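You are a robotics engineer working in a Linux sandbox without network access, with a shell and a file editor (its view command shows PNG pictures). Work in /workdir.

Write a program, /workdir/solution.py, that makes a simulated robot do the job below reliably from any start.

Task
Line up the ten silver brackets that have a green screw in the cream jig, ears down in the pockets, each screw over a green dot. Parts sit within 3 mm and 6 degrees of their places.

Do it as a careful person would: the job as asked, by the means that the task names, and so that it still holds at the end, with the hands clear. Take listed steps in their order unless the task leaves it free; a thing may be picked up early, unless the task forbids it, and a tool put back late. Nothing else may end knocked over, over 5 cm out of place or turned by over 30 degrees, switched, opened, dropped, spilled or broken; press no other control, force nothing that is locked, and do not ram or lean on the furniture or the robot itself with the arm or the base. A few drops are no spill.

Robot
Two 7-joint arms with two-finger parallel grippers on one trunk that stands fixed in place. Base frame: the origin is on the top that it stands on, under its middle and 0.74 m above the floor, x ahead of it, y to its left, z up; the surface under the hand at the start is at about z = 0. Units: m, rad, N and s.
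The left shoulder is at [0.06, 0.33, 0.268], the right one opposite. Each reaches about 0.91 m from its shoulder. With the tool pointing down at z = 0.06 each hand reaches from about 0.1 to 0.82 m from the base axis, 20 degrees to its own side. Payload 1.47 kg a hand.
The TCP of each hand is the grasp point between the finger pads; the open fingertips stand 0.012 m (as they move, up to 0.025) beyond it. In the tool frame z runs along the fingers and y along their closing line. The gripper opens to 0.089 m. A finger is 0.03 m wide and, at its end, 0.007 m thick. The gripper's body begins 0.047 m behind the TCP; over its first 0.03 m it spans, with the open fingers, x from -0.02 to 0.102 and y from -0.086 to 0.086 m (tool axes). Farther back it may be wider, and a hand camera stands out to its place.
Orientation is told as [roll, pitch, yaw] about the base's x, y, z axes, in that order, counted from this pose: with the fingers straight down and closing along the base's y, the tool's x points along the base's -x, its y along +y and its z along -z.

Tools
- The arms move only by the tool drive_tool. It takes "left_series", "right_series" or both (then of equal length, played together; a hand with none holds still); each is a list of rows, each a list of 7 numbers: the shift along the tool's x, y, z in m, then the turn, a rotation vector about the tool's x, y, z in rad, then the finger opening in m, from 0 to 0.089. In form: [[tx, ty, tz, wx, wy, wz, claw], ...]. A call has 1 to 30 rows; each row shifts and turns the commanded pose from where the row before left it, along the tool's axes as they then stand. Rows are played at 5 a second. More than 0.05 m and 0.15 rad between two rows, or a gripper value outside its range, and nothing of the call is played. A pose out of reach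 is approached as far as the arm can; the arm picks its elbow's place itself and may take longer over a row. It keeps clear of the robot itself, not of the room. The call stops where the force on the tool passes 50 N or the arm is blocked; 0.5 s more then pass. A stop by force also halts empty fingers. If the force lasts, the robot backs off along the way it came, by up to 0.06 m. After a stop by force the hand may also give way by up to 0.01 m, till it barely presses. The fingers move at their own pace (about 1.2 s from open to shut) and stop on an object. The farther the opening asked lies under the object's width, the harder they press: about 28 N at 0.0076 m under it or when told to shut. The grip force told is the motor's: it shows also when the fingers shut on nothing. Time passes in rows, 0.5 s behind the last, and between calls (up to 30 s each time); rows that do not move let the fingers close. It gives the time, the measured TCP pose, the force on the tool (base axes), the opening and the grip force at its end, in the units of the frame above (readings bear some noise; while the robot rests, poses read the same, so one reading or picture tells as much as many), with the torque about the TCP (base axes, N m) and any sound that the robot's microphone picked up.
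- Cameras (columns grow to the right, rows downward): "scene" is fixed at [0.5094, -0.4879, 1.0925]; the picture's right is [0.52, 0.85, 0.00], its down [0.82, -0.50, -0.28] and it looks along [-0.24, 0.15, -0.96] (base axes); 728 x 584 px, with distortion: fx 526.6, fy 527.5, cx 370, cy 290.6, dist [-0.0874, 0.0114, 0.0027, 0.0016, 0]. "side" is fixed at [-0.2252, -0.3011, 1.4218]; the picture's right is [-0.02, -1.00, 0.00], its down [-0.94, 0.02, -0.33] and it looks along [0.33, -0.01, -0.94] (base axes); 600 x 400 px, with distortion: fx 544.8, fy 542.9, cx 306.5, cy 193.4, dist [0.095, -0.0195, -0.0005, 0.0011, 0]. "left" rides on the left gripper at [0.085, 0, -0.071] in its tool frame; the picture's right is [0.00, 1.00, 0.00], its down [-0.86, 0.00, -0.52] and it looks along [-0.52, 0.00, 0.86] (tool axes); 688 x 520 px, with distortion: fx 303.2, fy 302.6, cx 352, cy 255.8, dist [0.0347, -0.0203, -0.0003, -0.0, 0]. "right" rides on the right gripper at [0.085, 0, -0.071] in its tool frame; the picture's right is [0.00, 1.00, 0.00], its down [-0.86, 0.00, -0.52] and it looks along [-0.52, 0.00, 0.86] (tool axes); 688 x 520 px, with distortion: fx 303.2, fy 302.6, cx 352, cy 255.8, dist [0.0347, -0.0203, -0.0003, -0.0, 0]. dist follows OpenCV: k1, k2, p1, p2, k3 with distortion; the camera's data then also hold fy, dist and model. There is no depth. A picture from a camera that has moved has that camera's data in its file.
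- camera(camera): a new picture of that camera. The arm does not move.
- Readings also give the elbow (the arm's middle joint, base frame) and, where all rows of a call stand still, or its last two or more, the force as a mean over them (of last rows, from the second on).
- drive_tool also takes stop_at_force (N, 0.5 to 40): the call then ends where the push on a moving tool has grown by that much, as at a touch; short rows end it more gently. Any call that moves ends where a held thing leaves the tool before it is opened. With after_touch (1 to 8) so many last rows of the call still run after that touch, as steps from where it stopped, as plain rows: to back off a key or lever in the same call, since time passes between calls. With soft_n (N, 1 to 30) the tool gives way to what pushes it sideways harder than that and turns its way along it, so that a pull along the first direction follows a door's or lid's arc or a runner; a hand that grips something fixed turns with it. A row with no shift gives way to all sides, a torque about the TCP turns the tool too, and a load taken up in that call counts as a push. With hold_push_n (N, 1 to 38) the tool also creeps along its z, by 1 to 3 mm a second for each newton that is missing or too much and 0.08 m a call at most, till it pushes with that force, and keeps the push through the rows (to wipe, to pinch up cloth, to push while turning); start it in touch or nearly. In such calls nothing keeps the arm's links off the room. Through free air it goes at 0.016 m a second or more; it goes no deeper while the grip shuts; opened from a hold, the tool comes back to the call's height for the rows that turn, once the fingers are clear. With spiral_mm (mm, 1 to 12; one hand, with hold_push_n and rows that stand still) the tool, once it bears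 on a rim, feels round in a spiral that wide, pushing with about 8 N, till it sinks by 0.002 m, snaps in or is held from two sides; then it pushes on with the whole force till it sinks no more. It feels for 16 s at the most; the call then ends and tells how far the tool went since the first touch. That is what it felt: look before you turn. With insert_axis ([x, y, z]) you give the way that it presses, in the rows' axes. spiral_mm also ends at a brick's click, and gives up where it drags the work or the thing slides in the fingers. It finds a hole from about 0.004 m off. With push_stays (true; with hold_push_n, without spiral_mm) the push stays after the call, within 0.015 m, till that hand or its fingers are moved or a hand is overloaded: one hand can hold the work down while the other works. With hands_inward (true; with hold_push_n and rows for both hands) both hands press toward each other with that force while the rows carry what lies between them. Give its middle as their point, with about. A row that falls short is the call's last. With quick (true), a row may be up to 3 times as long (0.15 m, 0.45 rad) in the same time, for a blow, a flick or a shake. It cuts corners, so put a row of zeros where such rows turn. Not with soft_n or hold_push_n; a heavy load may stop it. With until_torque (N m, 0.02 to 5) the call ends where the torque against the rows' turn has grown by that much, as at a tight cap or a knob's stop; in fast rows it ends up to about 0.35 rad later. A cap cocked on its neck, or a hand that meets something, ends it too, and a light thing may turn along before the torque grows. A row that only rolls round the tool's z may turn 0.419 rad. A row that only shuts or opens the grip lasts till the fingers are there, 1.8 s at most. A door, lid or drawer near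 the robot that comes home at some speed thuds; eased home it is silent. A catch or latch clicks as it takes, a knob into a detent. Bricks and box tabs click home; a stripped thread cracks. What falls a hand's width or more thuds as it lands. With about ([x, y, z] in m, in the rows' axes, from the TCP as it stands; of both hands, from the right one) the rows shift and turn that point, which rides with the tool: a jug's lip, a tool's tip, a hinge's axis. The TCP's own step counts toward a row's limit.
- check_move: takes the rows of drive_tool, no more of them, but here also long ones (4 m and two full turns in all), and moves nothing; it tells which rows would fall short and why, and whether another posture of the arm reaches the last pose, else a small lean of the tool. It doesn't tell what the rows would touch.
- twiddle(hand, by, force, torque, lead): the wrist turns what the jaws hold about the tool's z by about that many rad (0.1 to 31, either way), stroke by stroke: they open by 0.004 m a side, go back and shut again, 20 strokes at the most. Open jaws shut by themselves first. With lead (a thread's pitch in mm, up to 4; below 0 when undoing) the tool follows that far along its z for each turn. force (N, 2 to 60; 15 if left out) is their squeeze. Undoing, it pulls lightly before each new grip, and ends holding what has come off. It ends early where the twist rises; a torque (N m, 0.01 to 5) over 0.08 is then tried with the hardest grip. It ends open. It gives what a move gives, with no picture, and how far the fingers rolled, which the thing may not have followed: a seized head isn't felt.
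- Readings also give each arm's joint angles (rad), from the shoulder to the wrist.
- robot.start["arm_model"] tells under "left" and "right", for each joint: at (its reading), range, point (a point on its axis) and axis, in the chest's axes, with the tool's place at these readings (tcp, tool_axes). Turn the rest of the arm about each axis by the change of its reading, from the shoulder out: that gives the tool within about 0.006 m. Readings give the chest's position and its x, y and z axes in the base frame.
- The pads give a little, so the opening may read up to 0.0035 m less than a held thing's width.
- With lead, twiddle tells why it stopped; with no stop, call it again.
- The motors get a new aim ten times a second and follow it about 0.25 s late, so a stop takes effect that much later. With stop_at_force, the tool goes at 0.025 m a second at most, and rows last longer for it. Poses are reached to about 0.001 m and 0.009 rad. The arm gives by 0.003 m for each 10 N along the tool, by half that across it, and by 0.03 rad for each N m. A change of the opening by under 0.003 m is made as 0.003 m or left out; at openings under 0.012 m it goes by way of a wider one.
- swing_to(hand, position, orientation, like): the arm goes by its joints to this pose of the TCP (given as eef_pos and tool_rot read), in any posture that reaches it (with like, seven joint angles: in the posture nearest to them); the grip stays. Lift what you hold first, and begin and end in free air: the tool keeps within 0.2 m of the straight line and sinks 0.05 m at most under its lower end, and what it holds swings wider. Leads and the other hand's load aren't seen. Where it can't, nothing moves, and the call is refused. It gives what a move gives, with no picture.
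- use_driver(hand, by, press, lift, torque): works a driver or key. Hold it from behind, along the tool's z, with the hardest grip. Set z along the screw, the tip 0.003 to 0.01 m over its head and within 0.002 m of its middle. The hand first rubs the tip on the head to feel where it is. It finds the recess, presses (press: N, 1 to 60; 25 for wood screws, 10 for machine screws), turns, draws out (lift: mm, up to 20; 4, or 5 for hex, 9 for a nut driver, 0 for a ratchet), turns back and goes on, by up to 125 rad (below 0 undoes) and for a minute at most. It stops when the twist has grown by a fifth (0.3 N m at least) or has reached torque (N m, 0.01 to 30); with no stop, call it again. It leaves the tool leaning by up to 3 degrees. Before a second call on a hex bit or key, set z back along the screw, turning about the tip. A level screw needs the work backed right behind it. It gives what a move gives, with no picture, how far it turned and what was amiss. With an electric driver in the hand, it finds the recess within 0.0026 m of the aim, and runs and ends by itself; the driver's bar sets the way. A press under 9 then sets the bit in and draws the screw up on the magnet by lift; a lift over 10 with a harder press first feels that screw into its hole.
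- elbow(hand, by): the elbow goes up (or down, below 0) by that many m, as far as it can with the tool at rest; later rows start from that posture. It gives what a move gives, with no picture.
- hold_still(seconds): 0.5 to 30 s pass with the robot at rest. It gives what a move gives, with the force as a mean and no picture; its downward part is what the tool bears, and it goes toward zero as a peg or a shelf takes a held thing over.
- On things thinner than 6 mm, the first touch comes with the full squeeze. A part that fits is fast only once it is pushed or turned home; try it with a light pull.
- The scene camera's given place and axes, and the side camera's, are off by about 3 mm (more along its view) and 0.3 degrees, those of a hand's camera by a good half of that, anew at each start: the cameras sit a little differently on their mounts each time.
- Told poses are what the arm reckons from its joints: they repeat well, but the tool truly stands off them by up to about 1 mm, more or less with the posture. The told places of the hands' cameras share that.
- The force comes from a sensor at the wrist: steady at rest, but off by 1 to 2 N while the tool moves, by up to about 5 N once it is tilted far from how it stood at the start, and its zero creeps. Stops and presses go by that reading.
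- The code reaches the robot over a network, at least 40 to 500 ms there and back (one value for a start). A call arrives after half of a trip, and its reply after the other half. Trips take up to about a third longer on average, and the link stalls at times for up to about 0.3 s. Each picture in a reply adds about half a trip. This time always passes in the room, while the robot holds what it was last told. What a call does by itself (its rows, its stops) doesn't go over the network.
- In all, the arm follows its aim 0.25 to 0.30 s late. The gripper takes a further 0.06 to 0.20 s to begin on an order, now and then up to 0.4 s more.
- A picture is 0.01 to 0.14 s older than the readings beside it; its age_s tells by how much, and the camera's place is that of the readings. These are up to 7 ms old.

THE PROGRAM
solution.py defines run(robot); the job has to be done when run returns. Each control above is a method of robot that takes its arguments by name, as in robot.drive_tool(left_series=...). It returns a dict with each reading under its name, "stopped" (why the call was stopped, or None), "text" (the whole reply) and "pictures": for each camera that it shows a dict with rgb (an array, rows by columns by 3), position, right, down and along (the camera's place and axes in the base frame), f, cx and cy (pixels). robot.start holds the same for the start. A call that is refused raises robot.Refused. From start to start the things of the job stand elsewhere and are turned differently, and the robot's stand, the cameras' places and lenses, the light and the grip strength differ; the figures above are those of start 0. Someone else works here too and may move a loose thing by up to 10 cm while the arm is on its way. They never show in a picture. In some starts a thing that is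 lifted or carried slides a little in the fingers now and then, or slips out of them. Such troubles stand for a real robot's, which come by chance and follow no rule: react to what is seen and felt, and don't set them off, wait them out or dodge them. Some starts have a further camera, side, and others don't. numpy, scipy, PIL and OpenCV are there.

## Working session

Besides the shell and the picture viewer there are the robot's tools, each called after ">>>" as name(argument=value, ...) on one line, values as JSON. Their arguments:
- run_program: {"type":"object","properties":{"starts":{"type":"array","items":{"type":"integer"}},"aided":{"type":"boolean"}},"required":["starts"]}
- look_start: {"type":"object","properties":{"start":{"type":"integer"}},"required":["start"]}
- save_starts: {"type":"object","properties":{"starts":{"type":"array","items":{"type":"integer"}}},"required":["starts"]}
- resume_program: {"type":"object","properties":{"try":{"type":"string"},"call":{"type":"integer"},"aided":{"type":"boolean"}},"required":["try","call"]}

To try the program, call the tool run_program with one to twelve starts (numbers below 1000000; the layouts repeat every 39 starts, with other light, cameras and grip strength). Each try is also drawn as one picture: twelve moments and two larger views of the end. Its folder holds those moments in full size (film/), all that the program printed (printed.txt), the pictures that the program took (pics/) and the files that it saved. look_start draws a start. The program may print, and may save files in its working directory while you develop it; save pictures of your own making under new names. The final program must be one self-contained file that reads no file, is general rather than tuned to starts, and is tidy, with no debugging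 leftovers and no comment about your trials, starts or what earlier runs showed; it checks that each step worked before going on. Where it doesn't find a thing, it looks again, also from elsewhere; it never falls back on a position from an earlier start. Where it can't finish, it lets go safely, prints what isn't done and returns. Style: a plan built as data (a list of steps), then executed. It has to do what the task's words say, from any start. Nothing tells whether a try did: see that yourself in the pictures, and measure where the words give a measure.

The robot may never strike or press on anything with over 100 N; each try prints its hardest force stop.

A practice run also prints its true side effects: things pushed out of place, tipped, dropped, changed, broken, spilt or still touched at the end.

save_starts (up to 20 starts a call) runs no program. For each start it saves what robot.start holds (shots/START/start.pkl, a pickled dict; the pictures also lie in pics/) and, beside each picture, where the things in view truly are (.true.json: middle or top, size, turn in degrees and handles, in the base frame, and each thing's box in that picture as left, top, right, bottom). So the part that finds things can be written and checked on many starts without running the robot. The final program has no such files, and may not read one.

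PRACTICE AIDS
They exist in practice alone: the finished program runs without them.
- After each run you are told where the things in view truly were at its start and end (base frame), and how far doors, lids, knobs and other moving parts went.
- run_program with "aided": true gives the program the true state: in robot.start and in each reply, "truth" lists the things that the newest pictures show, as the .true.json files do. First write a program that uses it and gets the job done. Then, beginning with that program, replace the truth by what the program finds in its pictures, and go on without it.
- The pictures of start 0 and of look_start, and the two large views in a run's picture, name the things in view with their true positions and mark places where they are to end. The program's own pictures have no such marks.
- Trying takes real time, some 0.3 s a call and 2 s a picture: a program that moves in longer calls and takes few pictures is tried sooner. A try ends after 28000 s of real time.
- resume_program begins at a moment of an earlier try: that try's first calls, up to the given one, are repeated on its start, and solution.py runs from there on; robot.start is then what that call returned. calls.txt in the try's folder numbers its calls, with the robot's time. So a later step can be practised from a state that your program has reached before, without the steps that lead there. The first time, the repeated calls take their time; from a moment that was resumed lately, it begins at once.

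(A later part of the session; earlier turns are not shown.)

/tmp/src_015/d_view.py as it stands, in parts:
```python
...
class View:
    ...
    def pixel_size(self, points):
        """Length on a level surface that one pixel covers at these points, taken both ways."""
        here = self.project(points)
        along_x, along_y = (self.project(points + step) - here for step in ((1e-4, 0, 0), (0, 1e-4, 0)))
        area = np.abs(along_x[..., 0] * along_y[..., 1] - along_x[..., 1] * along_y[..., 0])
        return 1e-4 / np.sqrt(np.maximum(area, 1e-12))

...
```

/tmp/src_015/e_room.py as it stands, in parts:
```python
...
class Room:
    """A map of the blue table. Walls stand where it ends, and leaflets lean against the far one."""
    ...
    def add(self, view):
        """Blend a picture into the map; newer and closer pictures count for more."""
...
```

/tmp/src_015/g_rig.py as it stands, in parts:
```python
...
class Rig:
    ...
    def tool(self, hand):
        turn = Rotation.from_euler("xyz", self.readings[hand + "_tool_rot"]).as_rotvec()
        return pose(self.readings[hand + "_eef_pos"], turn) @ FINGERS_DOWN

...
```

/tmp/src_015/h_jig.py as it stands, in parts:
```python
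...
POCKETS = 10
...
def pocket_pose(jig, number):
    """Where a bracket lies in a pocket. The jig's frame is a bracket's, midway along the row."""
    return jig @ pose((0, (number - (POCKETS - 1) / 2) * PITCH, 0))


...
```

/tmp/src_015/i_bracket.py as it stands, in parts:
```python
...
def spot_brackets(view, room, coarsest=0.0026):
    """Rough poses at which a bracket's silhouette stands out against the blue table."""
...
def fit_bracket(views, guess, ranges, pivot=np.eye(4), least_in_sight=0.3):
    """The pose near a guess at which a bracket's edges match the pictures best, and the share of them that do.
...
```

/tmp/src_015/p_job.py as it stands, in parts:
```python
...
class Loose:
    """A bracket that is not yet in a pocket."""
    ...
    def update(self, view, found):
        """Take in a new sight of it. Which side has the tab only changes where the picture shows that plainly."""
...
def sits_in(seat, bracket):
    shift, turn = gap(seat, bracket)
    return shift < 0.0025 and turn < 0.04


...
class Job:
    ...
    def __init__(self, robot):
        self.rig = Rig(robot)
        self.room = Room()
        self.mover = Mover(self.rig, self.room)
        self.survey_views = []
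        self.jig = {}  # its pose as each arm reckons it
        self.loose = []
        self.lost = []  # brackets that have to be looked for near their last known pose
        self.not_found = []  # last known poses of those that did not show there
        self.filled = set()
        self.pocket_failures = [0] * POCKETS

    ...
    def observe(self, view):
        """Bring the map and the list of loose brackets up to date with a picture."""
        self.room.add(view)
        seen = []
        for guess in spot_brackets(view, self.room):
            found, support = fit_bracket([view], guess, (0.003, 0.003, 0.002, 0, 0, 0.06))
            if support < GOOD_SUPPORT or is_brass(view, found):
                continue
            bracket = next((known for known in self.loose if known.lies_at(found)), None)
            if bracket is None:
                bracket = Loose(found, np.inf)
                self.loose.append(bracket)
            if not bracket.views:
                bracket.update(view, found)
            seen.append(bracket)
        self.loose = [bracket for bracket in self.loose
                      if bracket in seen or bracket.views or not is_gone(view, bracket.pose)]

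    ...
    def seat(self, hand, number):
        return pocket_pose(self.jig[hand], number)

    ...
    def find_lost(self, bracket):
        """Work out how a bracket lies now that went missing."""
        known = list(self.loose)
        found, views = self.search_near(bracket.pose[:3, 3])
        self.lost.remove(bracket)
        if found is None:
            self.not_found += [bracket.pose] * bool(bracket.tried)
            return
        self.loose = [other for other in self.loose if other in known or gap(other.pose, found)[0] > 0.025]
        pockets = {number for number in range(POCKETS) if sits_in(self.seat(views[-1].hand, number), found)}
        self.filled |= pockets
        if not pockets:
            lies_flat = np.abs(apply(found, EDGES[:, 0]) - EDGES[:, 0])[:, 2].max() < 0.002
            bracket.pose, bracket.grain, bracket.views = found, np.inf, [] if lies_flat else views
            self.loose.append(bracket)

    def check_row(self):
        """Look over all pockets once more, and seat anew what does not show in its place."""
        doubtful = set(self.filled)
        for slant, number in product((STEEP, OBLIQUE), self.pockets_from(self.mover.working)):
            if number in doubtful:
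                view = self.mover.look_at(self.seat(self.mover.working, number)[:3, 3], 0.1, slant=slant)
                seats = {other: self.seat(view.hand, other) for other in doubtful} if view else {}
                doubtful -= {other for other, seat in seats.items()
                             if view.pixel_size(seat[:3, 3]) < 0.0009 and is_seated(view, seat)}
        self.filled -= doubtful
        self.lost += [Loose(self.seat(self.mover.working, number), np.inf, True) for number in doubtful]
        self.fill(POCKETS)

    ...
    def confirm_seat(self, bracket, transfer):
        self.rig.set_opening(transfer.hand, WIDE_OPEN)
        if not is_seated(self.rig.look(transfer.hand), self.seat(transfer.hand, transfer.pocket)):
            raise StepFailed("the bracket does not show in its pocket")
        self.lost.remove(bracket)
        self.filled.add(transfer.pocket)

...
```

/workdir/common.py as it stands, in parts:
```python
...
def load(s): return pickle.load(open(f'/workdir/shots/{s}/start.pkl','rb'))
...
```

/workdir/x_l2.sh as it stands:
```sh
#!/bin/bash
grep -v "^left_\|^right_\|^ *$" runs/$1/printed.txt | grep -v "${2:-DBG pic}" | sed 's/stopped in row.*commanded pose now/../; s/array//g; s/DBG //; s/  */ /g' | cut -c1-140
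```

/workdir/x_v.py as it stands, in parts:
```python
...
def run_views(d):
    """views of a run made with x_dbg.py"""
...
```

```bash
cd /workdir; cat common.py | head -30; cat > x_z.py <<'EOF'
from x_v import *
import sys,json
np.set_printoptions(suppress=True,linewidth=200,precision=3)
res={0:[],0.002:[]}
for s in map(int,sys.argv[1:]):
    vs,told,mount=run_views(f'015_start{s}'); room=Room(); room.far=0.9
    T=[]
    for f in glob.glob(f'shots/{s}/pics/*.true.json'):
        j=json.load(open(f)); j=j['things'] if isinstance(j,dict) else j
        T+=[t for t in j if 'zinc bracket' in t['name']]
    C=np.array([t.get('centre',t.get('middle')) for t in T])
    for k,v in enumerate(vs[:13]):
        if v.tool[2,3]>0.3: v.camera=v.tool@told[v.hand]
        for g in spot_brackets(v,room):
            if np.linalg.norm(C[:,:2]-g[:2,3],axis=1).min()>0.02: continue
            for zr in res:
                f,sup=fit_bracket([v],g,(0.003,0.003,zr,0,0,0.06))
                res[zr].append((v.pixel_size(g[:3,3]),sup,np.linalg.norm(C[:,:2]-f[:2,3],axis=1).min(),f[2,3]))
for zr,r in res.items():
    r=np.array(r)
    for lo,hi in ((0,.0007),(.0007,.001),(.001,.0015),(.0015,.002),(.002,.003)):
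        m=(r[:,0]>=lo)&(r[:,0]<hi); ok=m&(r[:,1]>0.55)
        if ok.any(): print(zr,lo,m.sum(),ok.sum(),'sup',np.percentile(r[m,1],[5,50]),'err',np.percentile(r[ok,2],[50,95,100])*1000,'z',np.percentile(np.abs(r[ok,3]),[50,95,100])*1000)
EOF
export OMP_NUM_THREADS=1; (python3 x_z.py 10 17 18 19 > /tmp/z1.txt 2>&1 &); python3 x_z.py 20 21 22 23; sleep 10; cat /tmp/z1.txt
```

```text
import pickle,json,glob,numpy as np,cv2
def load(s): return pickle.load(open(f'/workdir/shots/{s}/start.pkl','rb'))
def truth(s):
    th={}
    for f in glob.glob(f'/workdir/shots/{s}/pics/*.true.json'):
        for t in json.load(open(f))['things']:
            th[(t['name'],tuple(t['centre']))]=t
    return list(th.values())
def proj(p,P):
    P=np.asarray(P,float); R=np.array([p['right'],p['down'],p['along']])
    q=(P-np.asarray(p['position']))@R.T
    x=q[...,0]/q[...,2]; y=q[...,1]/q[...,2]
    k1,k2,p1,p2,k3=p['dist']; r2=x*x+y*y
    d=1+k1*r2+k2*r2*r2+k3*r2**3
    u=p['f']*(x*d+2*p1*x*y+p2*(r2+2*x*x))+p['cx']; v=p['fy']*(y*d+p1*(r2+2*y*y)+2*p2*x*y)+p['cy']
    bad=(q[...,2]<=0)|(r2>3)
    return np.stack([np.where(bad,-1e3,u),np.where(bad,-1e3,v)],-1)
def rect(p,x0,x1,y0,y1,res,z=0):
    xs=np.arange(x1,x0,-res); ys=np.arange(y1,y0,-res)
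    X,Y=np.meshgrid(xs,ys,indexing='ij')
    uv=proj(p,np.stack([X,Y,np.full_like(X,z)],-1)).astype(np.float32)
    return cv2.remap(p['rgb'],uv[...,0],uv[...,1],cv2.INTER_CUBIC)
def loadpic(f):
    p=json.load(open(f[:-4]+'.json')); p['rgb']=cv2.imread(f)[...,::-1].copy(); return p
def save(f,im): cv2.imwrite(f,np.ascontiguousarray(im[...,::-1]))
def rectf(p,c,yaw,hx,hy,res,z):
    """image columns = local x, rows = -local y"""
    xs=np.arange(-hx,hx+1e-9,res); ys=np.arange(hy,-hy-1e-9,-res)
    X,Y=np.meshgrid(xs,ys); co,si=np.cos(yaw),np.sin(yaw)
    uv=proj(p,np.stack([c[0]+co*X-si*Y,c[1]+si*X+co*Y,np.full_like(X,z)],-1)).astype(np.float32)
0 0 25 25 sup [0.809 0.88 ] err [0.591 1.449 1.541] z [0. 0. 0.]
0 0.0007 38 38 sup [0.714 0.841] err [0.997 2.32  3.562] z [0. 0. 0.]
0 0.001 65 65 sup [0.659 0.806] err [1.443 4.235 4.896] z [0. 0. 0.]
0 0.0015 32 32 sup [0.619 0.732] err [2.303 4.844 5.673] z [0. 0. 0.]
0 0.002 24 23 sup [0.601 0.665] err [2.612 5.289 5.985] z [0. 0. 0.]
0.002 0 25 25 sup [0.814 0.891] err [0.484 1.498 2.059] z [0.368 1.484 2.96 ]
0.002 0.0007 38 38 sup [0.712 0.853] err [1.411 3.418 7.43 ] z [ 1.505  4.887 11.093]
0.002 0.001 65 65 sup [0.682 0.81 ] err [1.959 6.239 7.33 ] z [1.924 5.676 7.059]
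0.002 0.0015 32 32 sup [0.628 0.728] err [ 3.962  8.492 10.306] z [4.32  8.017 9.88 ]
0.002 0.002 24 23 sup [0.612 0.666] err [ 6.784 14.549 14.996] z [ 4.978  9.986 11.76 ]
0 0 19 19 sup [0.808 0.884] err [0.629 1.399 1.407] z [0. 0. 0.]
0 0.0007 42 42 sup [0.772 0.86 ] err [0.638 4.444 4.771] z [0. 0. 0.]
0 0.001 64 64 sup [0.71  0.775] err [1.985 3.765 4.975] z [0. 0. 0.]
0 0.0015 33 33 sup [0.609 0.729] err [2.586 3.993 4.502] z [0. 0. 0.]
0 0.002 24 24 sup [0.6   0.665] err [3.571 6.096 6.543] z [0. 0. 0.]
0.002 0 19 19 sup [0.844 0.884] err [0.627 1.41  2.037] z [0.193 1.738 3.093]
0.002 0.0007 42 42 sup [0.79  0.862] err [1.459 5.081 7.014] z [ 0.946  5.674 10.995]
0.002 0.001 64 64 sup [0.718 0.781] err [2.619 5.099 8.955] z [2.011 5.339 6.834]
0.002 0.0015 33 33 sup [0.627 0.735] err [ 4.051  8.088 11.542] z [ 4.865  8.456 12.581]
0.002 0.002 24 24 sup [0.601 0.666] err [ 8.706 13.15  13.872] z [ 6.116 10.999 14.284]
```

```bash
cd /workdir; python3 - <<'EOF'
def sub(path, old, new, count=1):
    s=open(path).read(); assert old in s, (path, old); open(path,'w').write(s.replace(old,new,count))
P='src/p_job.py'
sub(P,'fit_bracket([view], guess, (0.003, 0.003, 0.002, 0, 0, 0.06))','fit_bracket([view], guess, (0.003, 0.003, 0, 0, 0, 0.06))')
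sub(P,'        self.filled = set()\n','        self.filled = {}  # for each filled pocket: the jig\'s poses as they were reckoned at that time\n')
sub(P,'        return pocket_pose(self.jig[hand], number)','        return pocket_pose(self.filled.get(number, self.jig)[hand], number)')
sub(P,'''        pockets = {number for number in range(POCKETS) if sits_in(self.seat(views[-1].hand, number), found)}
        self.filled |= pockets
''','''        pockets = [number for number in range(POCKETS) if sits_in(self.seat(views[-1].hand, number), found)]
        self.filled.update({number: dict(self.jig) for number in pockets})
''')
sub(P,'''        self.filled -= doubtful
        self.lost += [Loose(self.seat(self.mover.working, number), np.inf, True) for number in doubtful]
''','''        for number in doubtful:
            self.lost.append(Loose(self.seat(self.mover.working, number), np.inf, True))
            del self.filled[number]
''')
sub(P,'        self.filled.add(transfer.pocket)','        self.filled[transfer.pocket] = dict(self.jig)')
sub(P,'return shift < 0.0025 and turn < 0.04','return shift < 0.003 and turn < 0.04')
EOF
cat x_dbg.py x_drop2.py > /tmp/x.py; ./build.sh /tmp/x.py
```

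```text
(no output)
```

>>> run_program(starts=[1,7,12,16], aided=true)

```text
start 1: the program ran to its end; ended at 775 s after 438 calls; force stops 0; side effects: none; picture: runs/016_start1/film.png
truly, at the start (base frame, m): zinc bracket middle [0.285, 0.332, 0.01], turned 87.0 degrees; zinc bracket middle [0.136, 0.069, 0.01], turned -171.0 degrees; zinc bracket middle [0.474, 0.414, 0.01], turned -11.0 degrees; zinc bracket middle [0.463, 0.265, 0.01], turned 15.0 degrees; zinc bracket middle [0.113, 0.177, 0.01], turned 70.0 degrees; zinc bracket middle [0.449, 0.027, 0.01], turned -35.0 degrees; zinc bracket middle [0.44, -0.142, 0.01], turned -118.0 degrees; zinc bracket middle [0.482, -0.355, 0.01], turned -80.0 degrees; zinc bracket middle [0.108, -0.177, 0.01], turned -92.0 degrees; zinc bracket middle [0.387, -0.39, 0.01], turned -138.0 degrees; leaflet middle [0.647, 0.021, 0.133], turned -90.0 degrees; socket face middle [0.305, 0.443, 0.009], turned 5.0 degrees; wall plate middle [0.43, 0.558, 0.021], turned -90.0 degrees; bare zinc bracket middle [0.455, 0.158, 0.01], turned 3.0 degrees; tinned contact middle [0.28, 0.533, 0.015], turned 0.0 degrees; tinned contact middle [0.28, 0.563, 0.015], turned 0.0 degrees
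truly, at the end (base frame, m): zinc bracket middle [0.299, 0.014, 0.018], turned 0.0 degrees; zinc bracket middle [0.301, 0.133, 0.018], turned 0.0 degrees; zinc bracket middle [0.3, -0.027, 0.018], turned 0.0 degrees; zinc bracket middle [0.3, 0.054, 0.018], turned 0.0 degrees; zinc bracket middle [0.3, 0.093, 0.018], turned 0.0 degrees; zinc bracket middle [0.299, 0.174, 0.018], turned 0.0 degrees; zinc bracket middle [0.299, -0.186, 0.018], turned 0.0 degrees; zinc bracket middle [0.3, -0.106, 0.018], turned 0.0 degrees; zinc bracket middle [0.3, -0.147, 0.018], turned 0.0 degrees; zinc bracket middle [0.3, -0.067, 0.018], turned 0.0 degrees
1 653.0
DBG seat 0.88 [ 0.  -0.1 -0.4] 0.002 0.97
DBG seat 0.85 [ 1.1 -0.4 -0.4] 0.003 0.97
DBG pic 62 658.0
DBG seat 0.2 [ 1.5 -2.5  1.8] 0.025 0.86
DBG lost [0.299 0.133 0.008] 0 658.0
DBG pic 63 662.4
DBG pic 64 669.9
DBG pic 65 674.2
DBG found 3 0.48 (array([0.2393, 0.0678, 0.0238]), array([-24.,  -9.,  66.]))
DBG pic 66 701.2
DBG pic 67 708.7
DBG pic 68 712.9
DBG found 3 0.63 (array([0.2391, 0.0677, 0.0237]), array([-25.,  -9.,  66.]))
DBG truth [0.239, 0.068, 0.024] 66.0 26
DBG 712.9 left 8 0.066 [0. 0. 1.] 0.0 0.9 [0.244 0.067] [0.3   0.132 0.008] [0. 0. 0.]
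DBG pic 69 744.2
DBG hover 0.69 [0.2435 0.0675 0.0158] 66.6 0.0011 0.01 True
DBG grip -0.001 0.0672 26.6 [-0.6, 0.5, 1.1]
DBG pic 70 759.5
DBG held 0.79 [-0.2  0.4 -1.4] [0. 0. 0.]
DBG down -0.0001 False [-0.3, -0.3, 1.3] 0.0672
DBG pic 71 768.9
DBG seat 0.83 [ 1.   0.3 -0.1] 0.001 0.02
All ten brackets lie in their pockets.

start 7: the program ran to its end; ended at 4217 s after 1771 calls; force stops 0; side effects: lu is still touched; picture: runs/016_start7/film.png
truly, at the start (base frame, m): zinc bracket middle [0.13, 0.003, 0.01], turned 43.0 degrees; zinc bracket middle [0.335, -0.22, 0.01], turned 177.0 degrees; zinc bracket middle [0.444, -0.001, 0.01], turned -93.0 degrees; zinc bracket middle [0.005, -0.143, 0.01], turned -155.0 degrees; zinc bracket middle [0.351, 0.02, 0.01], turned 38.0 degrees; zinc bracket middle [0.325, -0.408, 0.01], turned -170.0 degrees; zinc bracket middle [0.351, -0.469, 0.01], turned -1.0 degrees; zinc bracket middle [0.486, -0.611, 0.01], turned 180.0 degrees; zinc bracket middle [0.305, -0.732, 0.01], turned -22.0 degrees; zinc bracket middle [0.059, -0.679, 0.01], turned -122.0 degrees; bare zinc bracket middle [0.355, -0.142, 0.01], turned 3.0 degrees; leaflet middle [0.541, -0.318, 0.133], turned -92.0 degrees; bare zinc bracket middle [0.355, -0.557, 0.01], turned 171.0 degrees; socket face middle [0.205, 0.143, 0.009], turned 5.0 degrees; wall plate middle [0.33, 0.258, 0.021], turned -90.0 degrees; tinned contact middle [0.18, 0.233, 0.015], turned 0.0 degrees
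truly, at the end (base frame, m): zinc bracket middle [0.2, -0.127, 0.018], turned 0.0 degrees; zinc bracket middle [0.2, -0.486, 0.018], turned 0.0 degrees; zinc bracket middle [0.189, -0.33, 0.425], turned 90.0 degrees; zinc bracket middle [0.2, -0.366, 0.018], turned 0.0 degrees; zinc bracket middle [0.2, -0.168, 0.018], turned 0.0 degrees; zinc bracket middle [0.201, -0.446, 0.018], turned 0.0 degrees; zinc bracket middle [0.199, -0.406, 0.018], turned 0.0 degrees; zinc bracket middle [0.2, -0.286, 0.018], turned 0.0 degrees; zinc bracket middle [0.2, -0.246, 0.018], turned 0.0 degrees; zinc bracket middle [0.2, -0.326, 0.018], turned 0.0 degrees; brass contact middle [0.18, 0.323, 0.015], turned 0.0 degrees; brass contact middle [0.18, 0.293, 0.015], turned 0.0 degrees; tinned contact middle [0.18, 0.263, 0.015], turned 0.0 degrees; tinned contact middle [0.18, 0.233, 0.015], turned 0.0 degrees
0.0177]), array([-165.,    0., -179.]))
DBG truth [0.207, -0.585, 0.107] 28.0 117
DBG lost [ 0.351 -0.73   0.018] -94 4058.1
DBG pic 351 4078.9
DBG pic 352 4085.5
DBG pic 353 4089.6
DBG pic 354 4096.2
DBG found 4 0.29 (array([ 0.3744, -0.8196,  0.0397]), array([-48.,  -9., 172.]))
DBG found 0 0 False
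DBG truth [0.346, -0.724, 0.137] -150.0 117
DBG lost [ 0.351 -0.59   0.018] -94 4096.2
DBG pic 355 4123.9
DBG pic 356 4131.6
DBG pic 357 4135.9
DBG found 3 0.24 (array([ 0.3564, -0.5606,  0.0194]), array([  8.,   8., 167.]))
DBG truth [0.355, -0.586, 0.107] -51.0 117
DBG pic 358 4158.5
DBG pic 359 4175.7
DBG pic 360 4179.6
DBG pic 361 4184.5
DBG pic 362 4194.6
DBG pic 363 4198.6
DBG pic 364 4203.5
DBG pic 365 4211.3
seat bracket 10 of 10: no further bracket with a green screw was found
Not done: seat bracket 10 of 10; check the whole row; take the left hand clear; take the right hand clear

start 12: the program ran to its end; ended at 1482 s after 716 calls; force stops 0; side effects: none; picture: runs/016_start12/film.png
truly, at the start (base frame, m): zinc bracket middle [0.226, 0.341, 0.01], turned -46.0 degrees; zinc bracket middle [0.111, 0.127, 0.01], turned 62.0 degrees; zinc bracket middle [0.509, 0.35, 0.01], turned -49.0 degrees; zinc bracket middle [0.348, 0.289, 0.01], turned -13.0 degrees; zinc bracket middle [0.441, 0.03, 0.01], turned 55.0 degrees; zinc bracket middle [0.455, -0.084, 0.01], turned 165.0 degrees; zinc bracket middle [0.467, -0.156, 0.01], turned -12.0 degrees; zinc bracket middle [0.446, -0.324, 0.01], turned -176.0 degrees; zinc bracket middle [0.154, -0.205, 0.01], turned -84.0 degrees; zinc bracket middle [0.213, -0.36, 0.01], turned 25.0 degrees; bare zinc bracket middle [0.455, 0.158, 0.01], turned 3.0 degrees; bare zinc bracket middle [0.455, -0.257, 0.01], turned 171.0 degrees; socket face middle [0.305, 0.443, 0.009], turned 5.0 degrees; leaflet middle [0.643, 0.014, 0.133], turned -91.0 degrees; tinned contact middle [0.28, 0.533, 0.015], turned 0.0 degrees; wall plate middle [0.43, 0.558, 0.021], turned -90.0 degrees
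truly, at the end (base frame, m): zinc bracket middle [0.3, 0.053, 0.018], turned 0.0 degrees; zinc bracket middle [0.3, 0.133, 0.018], turned 0.0 degrees; zinc bracket middle [0.299, 0.014, 0.018], turned 0.0 degrees; zinc bracket middle [0.3, 0.093, 0.018], turned 0.0 degrees; zinc bracket middle [0.299, 0.173, 0.018], turned 0.0 degrees; zinc bracket middle [0.206, -0.323, 0.01], turned -10.0 degrees; zinc bracket middle [0.299, -0.187, 0.018], turned 0.0 degrees; zinc bracket middle [0.301, -0.108, 0.018], turned 0.0 degrees; zinc bracket middle [0.3, -0.147, 0.018], turned 1.0 degrees; zinc bracket middle [0.301, -0.066, 0.018], turned 0.0 degrees
154]), array([171.,  -7.,  -5.]))
DBG truth [0.299, -0.187, 0.018] 0.0 0
DBG lost [ 0.314 -0.156  0.081] -12 1398.1
DBG pic 113 1415.6
DBG pic 114 1420.1
DBG pic 115 1425.4
DBG found 3 0.29 (array([ 0.3435, -0.2257,  0.0134]), array([120.,  -3., 175.]))
DBG pic 116 1445.0
DBG pic 117 1449.6
DBG pic 118 1454.8
DBG found 3 0.24 (array([ 0.3412, -0.2244,  0.0138]), array([114.,   2., 179.]))
DBG truth [0.3, -0.147, 0.018] 1.0 0
seat bracket 10 of 10: no hand can take the bracket
seat bracket 10 of 10: no hand can take the bracket
seat bracket 10 of 10: no hand can take the bracket
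seat bracket 10 of 10: no hand can take the bracket
seat bracket 10 of 10: no hand can take the bracket
seat bracket 10 of 10: no hand can take the bracket
seat bracket 10 of 10: no hand can take the bracket
Not done: seat bracket 10 of 10; check the whole row; take the left hand clear; take the right hand clear

start 16: the program ran to its end; ended at 839 s after 507 calls; force stops 0; side effects: none; picture: runs/016_start16/film.png
truly, at the start (base frame, m): zinc bracket middle [0.19, -0.13, 0.01], turned 106.0 degrees; zinc bracket middle [0.349, -0.106, 0.01], turned -64.0 degrees; zinc bracket middle [0.536, 0.004, 0.01], turned 145.0 degrees; zinc bracket middle [0.59, -0.111, 0.01], turned 137.0 degrees; zinc bracket middle [0.432, -0.431, 0.01], turned -101.0 degrees; zinc bracket middle [0.178, -0.329, 0.01], turned 94.0 degrees; zinc bracket middle [0.399, -0.76, 0.01], turned -69.0 degrees; zinc bracket middle [0.509, -0.762, 0.01], turned 34.0 degrees; zinc bracket middle [0.16, -0.468, 0.01], turned -109.0 degrees; zinc bracket middle [0.047, -0.648, 0.01], turned 129.0 degrees; socket face middle [0.305, 0.043, 0.009], turned 5.0 degrees; wall plate middle [0.43, 0.158, 0.021], turned -90.0 degrees; bare zinc bracket middle [0.455, -0.242, 0.01], turned 3.0 degrees; tinned contact middle [0.28, 0.133, 0.015], turned 0.0 degrees; tinned contact middle [0.28, 0.163, 0.015], turned 0.0 degrees; brass contact middle [0.28, 0.193, 0.015], turned 0.0 degrees
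truly, at the end (base frame, m): zinc bracket middle [0.3, -0.507, 0.018], turned 0.0 degrees; zinc bracket middle [0.299, -0.467, 0.018], turned 0.0 degrees; zinc bracket middle [0.299, -0.227, 0.018], turned -1.0 degrees; zinc bracket middle [0.3, -0.346, 0.018], turned 0.0 degrees; zinc bracket middle [0.299, -0.587, 0.018], turned 1.0 degrees; zinc bracket middle [0.3, -0.266, 0.018], turned 0.0 degrees; zinc bracket middle [0.3, -0.388, 0.018], turned 0.0 degrees; zinc bracket middle [0.3, -0.307, 0.018], turned 0.0 degrees; zinc bracket middle [0.3, -0.546, 0.018], turned 0.0 degrees; zinc bracket middle [0.299, -0.428, 0.018], turned 0.0 degrees
 10 (right hand): the force on the tool changed by as much as was asked; the commanded pose now  [0.3, -0.6, 0.4] 0.0672
DBG down 0.0004 True [0.3, -0.6, 0.4] 0.0672
DBG pic 74 818.0
DBG seat 0.71 [-0.   1.3  0.6] 0.0 0.95
DBG pic 75 823.3
DBG seat 0.9 [ 0.1 -1.   1.1] 0.009 0.96
DBG seat 0.88 [-0.1  0.7  0.5] 0.002 -0.04
DBG seat 0.0 [0. 0. 0.] 0.0 -0.02
DBG pic 76 826.8
DBG seat 0.92 [-0.2 -0.2  0.5] 0.002 0.96
DBG seat 0.85 [-0.5 -0.1  0.4] 0.001 0.96
DBG seat 0.0 [0. 0. 0.] 0.0 0.04
DBG pic 77 829.3
DBG seat 0.91 [-0.2 -0.8 -0.1] 0.007 0.96
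DBG seat 0.91 [ 0.5 -1.1  0.3] 0.006 0.97
DBG seat 0.0 [0. 0. 0.] 0.0 0.02
DBG pic 78 832.0
DBG seat 0.95 [0.5 0.1 0.7] 0.002 0.95
DBG seat 0.91 [ 0.5 -0.1  1.1] 0.002 0.96
DBG seat 0.0 [-0.  0.  0.] 0.0 0.0
DBG pic 79 834.7
DBG seat 0.95 [-0.1  0.8  0.6] 0.001 0.97
DBG seat 0.84 [-0.4 -0.3  0.6] 0.009 0.97
All ten brackets lie in their pockets.
```

```bash
cd /workdir; ./x_l2.sh 016_start7 "DBG pic\|DBG seat" | sed -n 1,110p
```

```text
154.9 right 0 0.066 [0. 0. 1.] 0.0 1.1 [ 0.335 -0.22 ] [ 0.2 -0.486 0.008] [0. 0. 0.]
hover 0.93 [ 3.360e-01 -2.186e-01 3.000e-04] 177.3 0.0015 0.0 True
grip -0.0007 0.0672 23.9 [-0.4, 0.5, 0.8]
held 0.81 [ 0.7 0.1 -0.3] [-0. 0. -0.]
down 0.0002 False [-0.5, 0.2, 0.4] 0.0672
190.2 right 1 0.066 [0. 0. 1.] 0.0 0.6 [ 0.326 -0.407] [ 0.201 -0.447 0.008] [ 0. 0. -0.]
hover 0.92 [ 3.265e-01 -4.080e-01 1.000e-04] -170.4 0.0011 0.0 True
grip 0.0008 0.0672 25.2 [-0.2, 0.2, 0.2]
dropped True [ 0.174 -0.4212 0.081 ] 57
seat bracket 2 of 10: SABOTAGE
lost [ 0.174 -0.42 0.081] 25 217.7
found 2 0.82 (([ 0.1476, -0.4143, 0.015 ]), ([-0., -5., 9.]))
truth [0.147, -0.414, 0.015] 8.0 5
235.1 right 1 0.0116 [0. 0. 1.] -15.0 2.3 [ 0.149 -0.414] [ 0.201 -0.447 0.008] [ 0. 0. -0.]
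hover 0.86 [ 0.1485 -0.414 0.0046] 8.6 0.0005 0.0 True
grip 0.0007 0.0117 18.7 [-0.4, 0.7, 0.4]
held 0.8 [-0.4 -0.1 2.5] [-0. -0. 0.]
down 0.0003 False [0.0, 0.4, 0.0] 0.0111
275.7 right 2 0.066 [0. 0. 1.] 15.0 1.2 [ 0.338 -0.511] [ 0.201 -0.406 0.008] [0. 0. 0.]
hover 0.97 [ 3.395e-01 -5.115e-01 -1.000e-04] -1.9 0.0011 0.0 True
grip 0.0008 0.0672 23.9 [-0.4, 0.4, 0.9]
held 0.79 [-0.3 0.1 0.7] [ 0. -0. 0.]
down 0.0006 False [-0.4, -1.5, 0.1] 0.0672
305.5 right 3 0.0116 [0. 0. 1.] -15.0 4.4 [ 0.005 -0.144] [ 0.201 -0.367 0.008] [0. 0. 0.]
hover 0.87 [ 4.600e-03 -1.429e-01 -1.000e-04] -155.3 0.0007 0.0 True
grip -0.0006 0.0111 18.5 [-0.3, 0.5, 0.3]
held 0.88 [-0.6 -0.1 0.5] [ 0. -0. -0.]
down 0.0004 False [0.0, 0.3, 0.0] 0.0111
358.2 right 4 0.0116 [0. 0. 1.] 0.0 3.5 [ 0.444 -0.001] [ 0.2 -0.326 0.008] [0. 0. 0.]
hover 0.86 [ 4.435e-01 -2.000e-04 4.000e-04] -92.9 0.001 0.0 True
grip -0.0012 0.0111 20.5 [-0.3, 0.3, 0.2]
dropped True [ 0.2542 -0.2721 0.0815] 45
seat bracket 5 of 10: SABOTAGE
lost [ 0.255 -0.272 0.081] 40 406.0
found 3 0.83 (([ 0.228 , -0.2622, 0.019 ]), ([-180., -0., 78.]))
truth [0.227, -0.263, 0.018] 78.0 180
428.9 right None 0.0335 [ 0. -0. -1.] -0.0 5.9 [ 0.228 -0.262] [ 0.04 -0.48 0.02] [135. 0. 78.]
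hover 0.87 [ 0.228 -0.2625 0.029 ] 78.0 0.0002 0.0 True
grip 0.0004 0.0327 24.0 [-0.2, 0.0, 0.0]
lost [ 0.04 -0.481 0.02 ] 78 488.4
found 3 0.51 (([ 0.0424, -0.4811, 0.0115]), ([122., 1., 77.]))
found 4 0.49 (([ 0.0423, -0.4811, 0.0113]), ([122., 0., 78.]))
truth [0.042, -0.48, 0.01] 78.0 120
552.3 right None 0.066 [0. 1. 0.] -90.0 4.8 [ 0.034 -0.479] [-0.02 -0.6 0.018] [110. 0. 78.]
hover 0.54 [ 0.0341 -0.4793 0.0163] 77.9 0.0004 0.01 True
grip 0.0002 0.0579 0.0 [1.7, -0.3, 4.7]
seat bracket 5 of 10: the fingers ended 0.000 m short of the bracket and 0.058 m apart
lost [ 0.034 -0.479 0.017] 78 603.3
found 3 0.43 (([ 0.0372, -0.4787, 0.0116]), ([124., 1., 78.]))
found 4 0.42 (([ 0.0368, -0.4794, 0.0123]), ([123., 2., 78.]))
truth [0.036, -0.478, 0.01] 78.0 120
662.3 right None 0.066 [0. 1. 0.] -90.0 6.4 [ 0.029 -0.478] [-0.02 -0.6 0.018] [110. 0. 78.]
hover 0.52 [ 0.0284 -0.4773 0.0173] 78.1 0.0005 0.04 True
grip -0.0003 0.0585 4.6 [3.4, 0.9, 8.3]
seat bracket 5 of 10: the fingers ended -0.000 m short of the bracket and 0.059 m apart
lost [ 0.028 -0.477 0.016] 78 713.0
found 4 0.25 (([-0.0191, -0.5191, 0.0381]), ([-138., 16., -77.]))
found 3 0.26 (([-0.0852, -0.5908, 0.0125]), ([136., 1., 126.]))
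found 3 0.3 (([-0.1404, -0.6793, 0.0309]), ([-51., 14., 101.]))
truth [0.2, -0.486, 0.018] 0.0 0
821.2 right 4 0.0116 [0. 0. 1.] 0.0 3.6 [ 0.059 -0.68 ] [ 0.2 -0.326 0.008] [0. 0. 0.]
hover 0.85 [ 5.940e-02 -6.787e-01 -1.000e-04] -122.2 0.0012 0.0 True
grip -0.0007 0.0111 19.2 [-0.4, 0.2, -0.4]
held 0.88 [-0.2 0. -0.1] [-0. -0. -0.]
down 0.0005 False [-0.6, 0.5, -0.5] 0.0111
892.8 right 5 0.0116 [0. 0. 1.] -15.0 2.9 [ 0.487 -0.611] [ 0.199 -0.286 0.008] [0. 0. 0.]
hover 0.87 [ 4.870e-01 -6.104e-01 -5.000e-04] 179.7 0.0013 0.01 True
grip 0.0013 0.0117 20.7 [-0.2, 0.4, -0.3]
held 0.86 [ 0.1 -0. 1.1] [-0. 0. -0.]
down -0.0002 False [-0.1, 0.6, 1.0] 0.0111
941.0 right 6 0.066 [0. 0. 1.] -15.0 1.9 [ 0.305 -0.731] [ 0.199 -0.247 0.008] [0. 0. 0.]
hover 0.92 [ 3.049e-01 -7.319e-01 -1.000e-04] -22.1 0.0007 0.01 True
grip -0.0005 0.0672 24.3 [-0.4, 0.1, 0.0]
dropped True [ 0.2227 -0.3046 0.0815] -43
seat bracket 7 of 10: SABOTAGE
lost [ 0.222 -0.305 0.081] -45 981.6
found 3 0.67 (([ 0.2098, -0.2862, 0.0288]), ([ -2., -12., -44.]))
truth [0.21, -0.286, 0.029] -44.0 12
1006.4 right 6 0.066 [0. 0. 1.] 0.0 1.6 [ 0.211 -0.288] [ 0.199 -0.247 0.008] [0. 0. 0.]
hover 0.88 [ 0.2109 -0.2879 0.019 ] -43.7 0.0001 0.01 True
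grip 0.0005 0.0675 24.7 [-0.5, 0.8, 0.2]
held 0.7 [ 0.6 -0.1 0.5] [-0. 0. -0.]
down 0.0011 False [-0.6, 0.6, -0.6] 0.0675
1045.9 left 9 0.066 [0. 0. 1.] -15.0 2.7 [0.13 0.003] [ 0.2 -0.127 0.008] [0. 0. 0.]
hover 0.87 [0.1307 0.0025 0.0006] 43.5 0.0011 0.0 True
grip -0.0011 0.0675 23.7 [-1.0, 0.6, 0.6]
held 0.76 [-0.3 0.2 0.2] [ 0. -0. -0.]
drv stop [-0.5 0. 0.1] [-0.1 0.2 0. ] .. l [-1.2, 0.7, -0.1] 0.0675
down 0.0 True [-1.2, 0.7, -0.1] 0.0675
1093.4 left 8 0.066 [0. 0. 1.] 0.0 0.7 [0.35 0.022] [ 0.199 -0.167 0.008] [0. 0. 0.]
hover 0.8 [0.3515 0.0197 0.0011] 38.3 0.0027 0.0 True
grip 0.0004 0.0672 24.7 [-0.9, 0.6, -0.7]
held 0.71 [-2.1 -0.1 1.3] [ 0. -0. 0.]
down 0.001 False [-0.9, 0.8, -0.8] 0.0672
seat bracket 10 of 10: no further bracket with a green screw was found
lost [-0.042 -0.547 0.016] 78 1168.7
found 3 0.9 (([-0.0578, -0.6049, 0.0107]), ([-180., -0., -94.]))
found 3 0.92 (([-0.0579, -0.6051, 0.0107]), ([-180., -0., -94.]))
truth [-0.059, -0.605, 0.01] -94.0 180
lost [-0.042 -0.407 0.016] 78 1214.9
swing right True [-2. -1.6 -0.64 3.01 -0.65 1.7 -1.56] [-2.23 -1.73 -0.45 2.54 -0.5 1.54 -0.42] [-2.45 -1.62 -0.48 2.56 -0.35 1.44 -0.6 ] 0.
found 3 0.3 (([-0.1288, -0.4253, 0.021 ]), ([126., 14., 101.]))
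found 3 0.24 (([-0.1497, -0.503 , 0.0119]), ([-171., -1., -90.]))
truth [-0.059, -0.605, 0.01] -94.0 180
lost [ 0.098 -0.547 0.016] 78 1279.0
found 3 0.22 (([ 0.1492, -0.464 , 0.0135]), ([166., -3., 92.]))
truth [0.2, -0.486, 0.018] 0.0 0
lost [ 0.098 -0.407 0.016] 78 1309.6
found 0 0 False
truth [0.199, -0.406, 0.018] 0.0 0
```

```bash
cd /workdir; ./x_l2.sh 016_start12 "DBG pic\|DBG seat\|DBG held\|DBG down\|drv stop" | sed -n 1,140p
```

```text
120.5 left 9 0.066 [0. 0. 1.] 0.0 0.7 [0.44 0.029] [0.3 0.173 0.008] [0. 0. 0.]
hover 0.93 [4.416e-01 3.010e-02 4.000e-04] 55.5 0.0019 0.0 True
grip 0.0006 0.0676 26.7 [0.2, 0.2, -0.2]
152.0 left 8 0.066 [0. 0. 1.] 0.0 1.7 [0.111 0.127] [0.3 0.133 0.008] [ 0. 0. -0.]
hover 0.94 [0.1113 0.1267 0.0003] 62.4 0.0008 0.0 True
grip 0.0004 0.0673 26.3 [-0.1, 0.4, 1.5]
swing left True [-0.23 0.47 1.63 2.57 2.4 -0.73 1.15] [-0.28 0.56 1.48 2.46 2.33 -0.81 0.6 ] [-0.23 0.47 1.63 2.58 2.4 -0.73 1.15] 0.094 sto
seat bracket 2 of 10: the bracket left the fingers on the way
lost [0.166 0.106 0.046] 41 177.5
found 3 0.84 (([0.1744, 0.0967, 0.0101]), ([-0., -0., 32.]))
truth [0.174, 0.097, 0.01] 32.0 0
195.6 left 8 0.066 [0. 0. 1.] 0.0 0.5 [0.174 0.097] [0.3 0.133 0.008] [ 0. 0. -0.]
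hover 0.91 [0.1745 0.0968 0.0003] 32.1 0.0003 0.0 True
grip -0.0007 0.0673 27.0 [0.2, 0.0, 0.1]
245.2 left 7 0.066 [0. 0. 1.] 0.0 0.9 [0.349 0.289] [0.3 0.093 0.008] [ 0. 0. -0.]
hover 0.93 [0.3486 0.2887 0.0006] -13.2 0.0007 0.01 True
grip 0.0003 0.0673 26.3 [-0.1, 0.5, -0.6]
277.7 left 6 0.066 [0. 0. 1.] 0.0 1.5 [0.227 0.341] [0.3 0.053 0.008] [ 0. 0. -0.]
hover 0.93 [0.2263 0.3408 0.0006] -46.1 0.0007 0.0 True
grip -0.0001 0.0673 27.4 [0.2, 0.2, 0.2]
322.7 left 5 0.066 [0. 0. 1.] 0.0 1.0 [0.509 0.35 ] [0.3 0.013 0.008] [ 0. 0. -0.]
hover 0.91 [0.5092 0.3497 0.0006] -48.6 0.0006 0.0 True
grip -0.0003 0.0673 26.7 [0.1, 0.3, 1.3]
dropped True [0.2522 0.0734 0.081 ] 43
seat bracket 5 of 10: SABOTAGE
lost [0.253 0.073 0.081] -2 353.4
found 3 0.76 (([0.2439, 0.1075, 0.0258]), ([-180., -0., 8.]))
truth [0.244, 0.107, 0.025] 8.0 180
372.1 left None 0.0335 [ 0. -0. -1.] 0.0 5.5 [0.244 0.107] [ 0.16 -0. 0.02] [135. 0. 8.]
hover 0.88 [0.244 0.1073 0.0359] 8.4 0.0001 0.0 True
grip 0.0001 0.0327 21.9 [-0.5, 0.4, -0.4]
lost [0.16 0. 0.02] 8 427.6
found 3 0.45 (([ 0.16 , -0.0018, 0.0129]), ([116., 1., 8.]))
found 3 0.44 (([ 0.1603, -0.0013, 0.0117]), ([123., -1., 9.]))
truth [0.16, -0.001, 0.01] 9.0 120
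491.6 left None 0.066 [ 0. 0.97 -0.26] 75.0 5.4 [0.159 0.007] [0.16 0.12 0.018] [110. 0. 9.]
hover 0.5 [0.1588 0.0074 0.017 ] 9.3 0.0004 0.03 True
grip -0.0002 0.0676 27.4 [0.1, 0.2, 1.1]
lost [0.16 0.12 0.019] 9 545.5
found 3 0.46 (([0.2478, 0.0858, 0.014 ]), ([-132., -4., 90.]))
found 3 0.35 (([0.2463, 0.0861, 0.0145]), ([-144., 3., 90.]))
truth [0.3, 0.094, 0.018] 0.0 0
603.1 left None 0.066 [ 0. -0.87 -0.5 ] -60.0 9.1 [0.252 0.086] [0.16 0.06 0.018] [-110. 0. 90.]
hover 0.37 [0.252 0.0862 0.0179] 89.5 0.0046 0.11 True
grip 0.0019 0.0593 7.0 [-6.8, -8.1, 11.4]
seat bracket 5 of 10: the fingers ended 0.002 m short of the bracket and 0.059 m apart
lost [0.252 0.086 0.022] 89 649.9
found 3 0.58 (([0.2064, 0.1636, 0.0191]), ([ -0., -10., 37.]))
found 3 0.77 (([0.2062, 0.1637, 0.0189]), ([ -0., -10., 37.]))
truth [0.206, 0.164, 0.019] 37.0 10
703.8 left 5 0.066 [0. 0. 1.] 0.0 1.3 [0.208 0.165] [0.3 0.013 0.008] [ 0. 0. -0.]
hover 0.86 [0.2075 0.1647 0.0092] 37.2 0.0001 0.0 True
grip 0.0003 0.0673 27.0 [-0.5, -0.1, -0.1]
762.8 right 0 0.066 [0. 0. 1.] 0.0 1.1 [ 0.455 -0.084] [ 0.299 -0.187 0.008] [ 0. 0. -0.]
hover 0.88 [ 0.4543 -0.0847 0.0005] 165.0 0.0013 0.0 True
grip -0.0009 0.0673 26.4 [-0.2, -0.1, 0.1]
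dropped True [ 0.2442 -0.226 0.0808] -53
seat bracket 6 of 10: SABOTAGE
lost [ 0.244 -0.226 0.081] -12 807.5
found 3 0.27 (([ 0.1874, -0.2906, 0.0244]), ([130., 8., 96.]))
found 3 0.42 (([ 0.2076, -0.3415, 0.0238]), ([-113., -5., 7.]))
found 4 0.4 (([ 0.2078, -0.3405, 0.0147]), ([-106., 0., 7.]))
truth [0.154, -0.205, 0.01] -84.0 0
921.2 right 0 0.066 [0. 0. 1.] 0.0 1.4 [ 0.466 -0.157] [ 0.299 -0.187 0.008] [ 0. 0. -0.]
hover 0.87 [ 0.4678 -0.156 0.0006] -11.8 0.0023 0.0 True
grip 0.0004 0.0673 26.7 [-0.3, -0.3, 1.5]
977.0 right 1 0.066 [0. 0. 1.] 0.0 1.0 [ 0.155 -0.206] [ 0.3 -0.147 0.008] [ 0. 0. -0.]
hover 0.9 [ 0.1537 -0.2055 0.001 ] -84.2 0.0013 0.01 True
grip -0.0 0.0676 26.1 [-0.2, -0.2, -0.1]
1008.2 right 2 0.066 [0. 0. 1.] 0.0 0.9 [ 0.445 -0.323] [ 0.3 -0.107 0.008] [0. 0. 0.]
hover 0.88 [ 0.4463 -0.3237 0.0005] -176.2 0.001 0.0 True
grip 0.0004 0.0673 26.8 [-0.4, -0.4, 1.0]
1040.2 right 3 0.066 [0. 0. 1.] 0.0 1.8 [ 0.211 -0.365] [ 0.3 -0.067 0.009] [ 0. 0. -0.]
hover 0.75 [ 0.2105 -0.365 0.0012] 22.0 0.0013 0.0 True
grip 0.0237 0.0794 0.2 [-0.8, 0.2, 1.9]
seat bracket 9 of 10: the fingers ended 0.024 m short of the bracket and 0.079 m apart
1054.5 right 3 0.066 [0. 0. 1.] 0.0 1.8 [ 0.211 -0.365] [ 0.3 -0.067 0.009] [ 0. 0. -0.]
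hover 0.82 [ 0.2107 -0.3656 0.0013] 21.7 0.0006 0.0 True
grip 0.0223 0.0802 1.1 [-0.8, 0.0, 2.4]
seat bracket 9 of 10: the fingers ended 0.022 m short of the bracket and 0.080 m apart
1066.2 right 3 0.0116 [0. 0. 1.] 0.0 2.4 [ 0.211 -0.366] [ 0.3 -0.067 0.009] [ 0. 0. -0.]
hover 0.83 [ 0.2079 -0.3673 0.0007] 20.9 0.0034 0.01 True
grip 0.0119 0.0239 0.2 [-0.7, 0.0, 0.9]
seat bracket 9 of 10: the fingers ended 0.012 m short of the bracket and 0.024 m apart
1079.0 right 3 0.0116 [0. 0. 1.] 0.0 2.4 [ 0.208 -0.367] [ 0.3 -0.067 0.009] [ 0. 0. -0.]
hover 0.8 [ 0.2078 -0.3674 0.0011] 20.9 0.0004 0.0 True
grip 0.0115 0.0239 0.1 [-0.8, 0.6, 0.8]
seat bracket 9 of 10: the fingers ended 0.012 m short of the bracket and 0.024 m apart
1093.8 right 3 0.0116 [0. 0. 1.] 15.0 2.8 [ 0.208 -0.367] [ 0.3 -0.067 0.009] [ 0. 0. -0.]
hover 0.86 [ 0.2085 -0.3674 0.0007] 20.7 0.0009 0.0 True
grip 0.0101 0.0239 0.1 [-0.2, 0.0, 0.5]
seat bracket 9 of 10: the fingers ended 0.010 m short of the bracket and 0.024 m apart
1106.2 right 3 0.066 [0. 0. 1.] 0.0 3.0 [ 0.209 -0.367] [ 0.3 -0.067 0.009] [ 0. 0. -0.]
hover 0.71 [ 0.2076 -0.3678 0.0009] 20.9 0.001 0.0 True
grip 0.0229 0.0809 1.6 [-0.4, 0.5, 3.5]
seat bracket 9 of 10: the fingers ended 0.023 m short of the bracket and 0.081 m apart
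1119.7 right 3 0.0116 [0. 0. 1.] -15.0 3.3 [ 0.208 -0.368] [ 0.3 -0.067 0.009] [ 0. 0. -0.]
hover 0.8 [ 0.2071 -0.3674 0.0007] 20.7 0.0007 0.0 True
grip 0.0106 0.0243 0.0 [-0.4, 0.1, 0.8]
seat bracket 9 of 10: the fingers ended 0.011 m short of the bracket and 0.024 m apart
1138.6 right 3 0.0116 [0. 0. 1.] -15.0 3.8 [ 0.207 -0.367] [ 0.3 -0.067 0.009] [ 0. 0. -0.]
hover 0.84 [ 0.2075 -0.3681 0.0007] 20.8 0.0009 0.0 True
grip -0.0008 0.011 22.3 [-0.1, -0.4, -0.2]
seat bracket 10 of 10: no further bracket with a green screw was found
lost [ 0.174 -0.296 0.081] -12 1223.1
found 2 0.52 (([ 0.2062, -0.3234, 0.0119]), ([121., 2., -10.]))
found 4 0.57 (([ 0.2062, -0.3229, 0.0112]), ([122., 0., -10.]))
truth [0.206, -0.323, 0.01] -10.0 120
lost [ 0.174 -0.156 0.081] -12 1274.6
found 3 0.3 (([ 0.2479, -0.1562, 0.0146]), ([-115., -3., 81.]))
found 3 0.28 (([ 0.2979, -0.1877, 0.0276]), ([-11., 3., -3.]))
found 3 0.39 (([ 0.3526, -0.1581, 0.0146]), ([-131., 3., -90.]))
truth [0.3, -0.147, 0.018] 1.0 0
lost [ 0.314 -0.296 0.081] -12 1367.5
found 3 0.16 (([ 0.2298, -0.3208, 0.0154]), ([171., -7., -5.]))
truth [0.299, -0.187, 0.018] 0.0 0
lost [ 0.314 -0.156 0.081] -12 1398.1
found 3 0.29 (([ 0.3435, -0.2257, 0.0134]), ([120., -3., 175.]))
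found 3 0.24 (([ 0.3412, -0.2244, 0.0138]), ([114., 2., 179.]))
truth [0.3, -0.147, 0.018] 1.0 0
seat bracket 10 of 10: no hand can take the bracket
seat bracket 10 of 10: no hand can take the bracket
seat bracket 10 of 10: no hand can take the bracket
seat bracket 10 of 10: no hand can take the bracket
seat bracket 10 of 10: no hand can take the bracket
seat bracket 10 of 10: no hand can take the bracket
seat bracket 10 of 10: no hand can take the bracket
Not done: seat bracket 10 of 10; check the whole row; take the left hand clear; take the right hand clear
```

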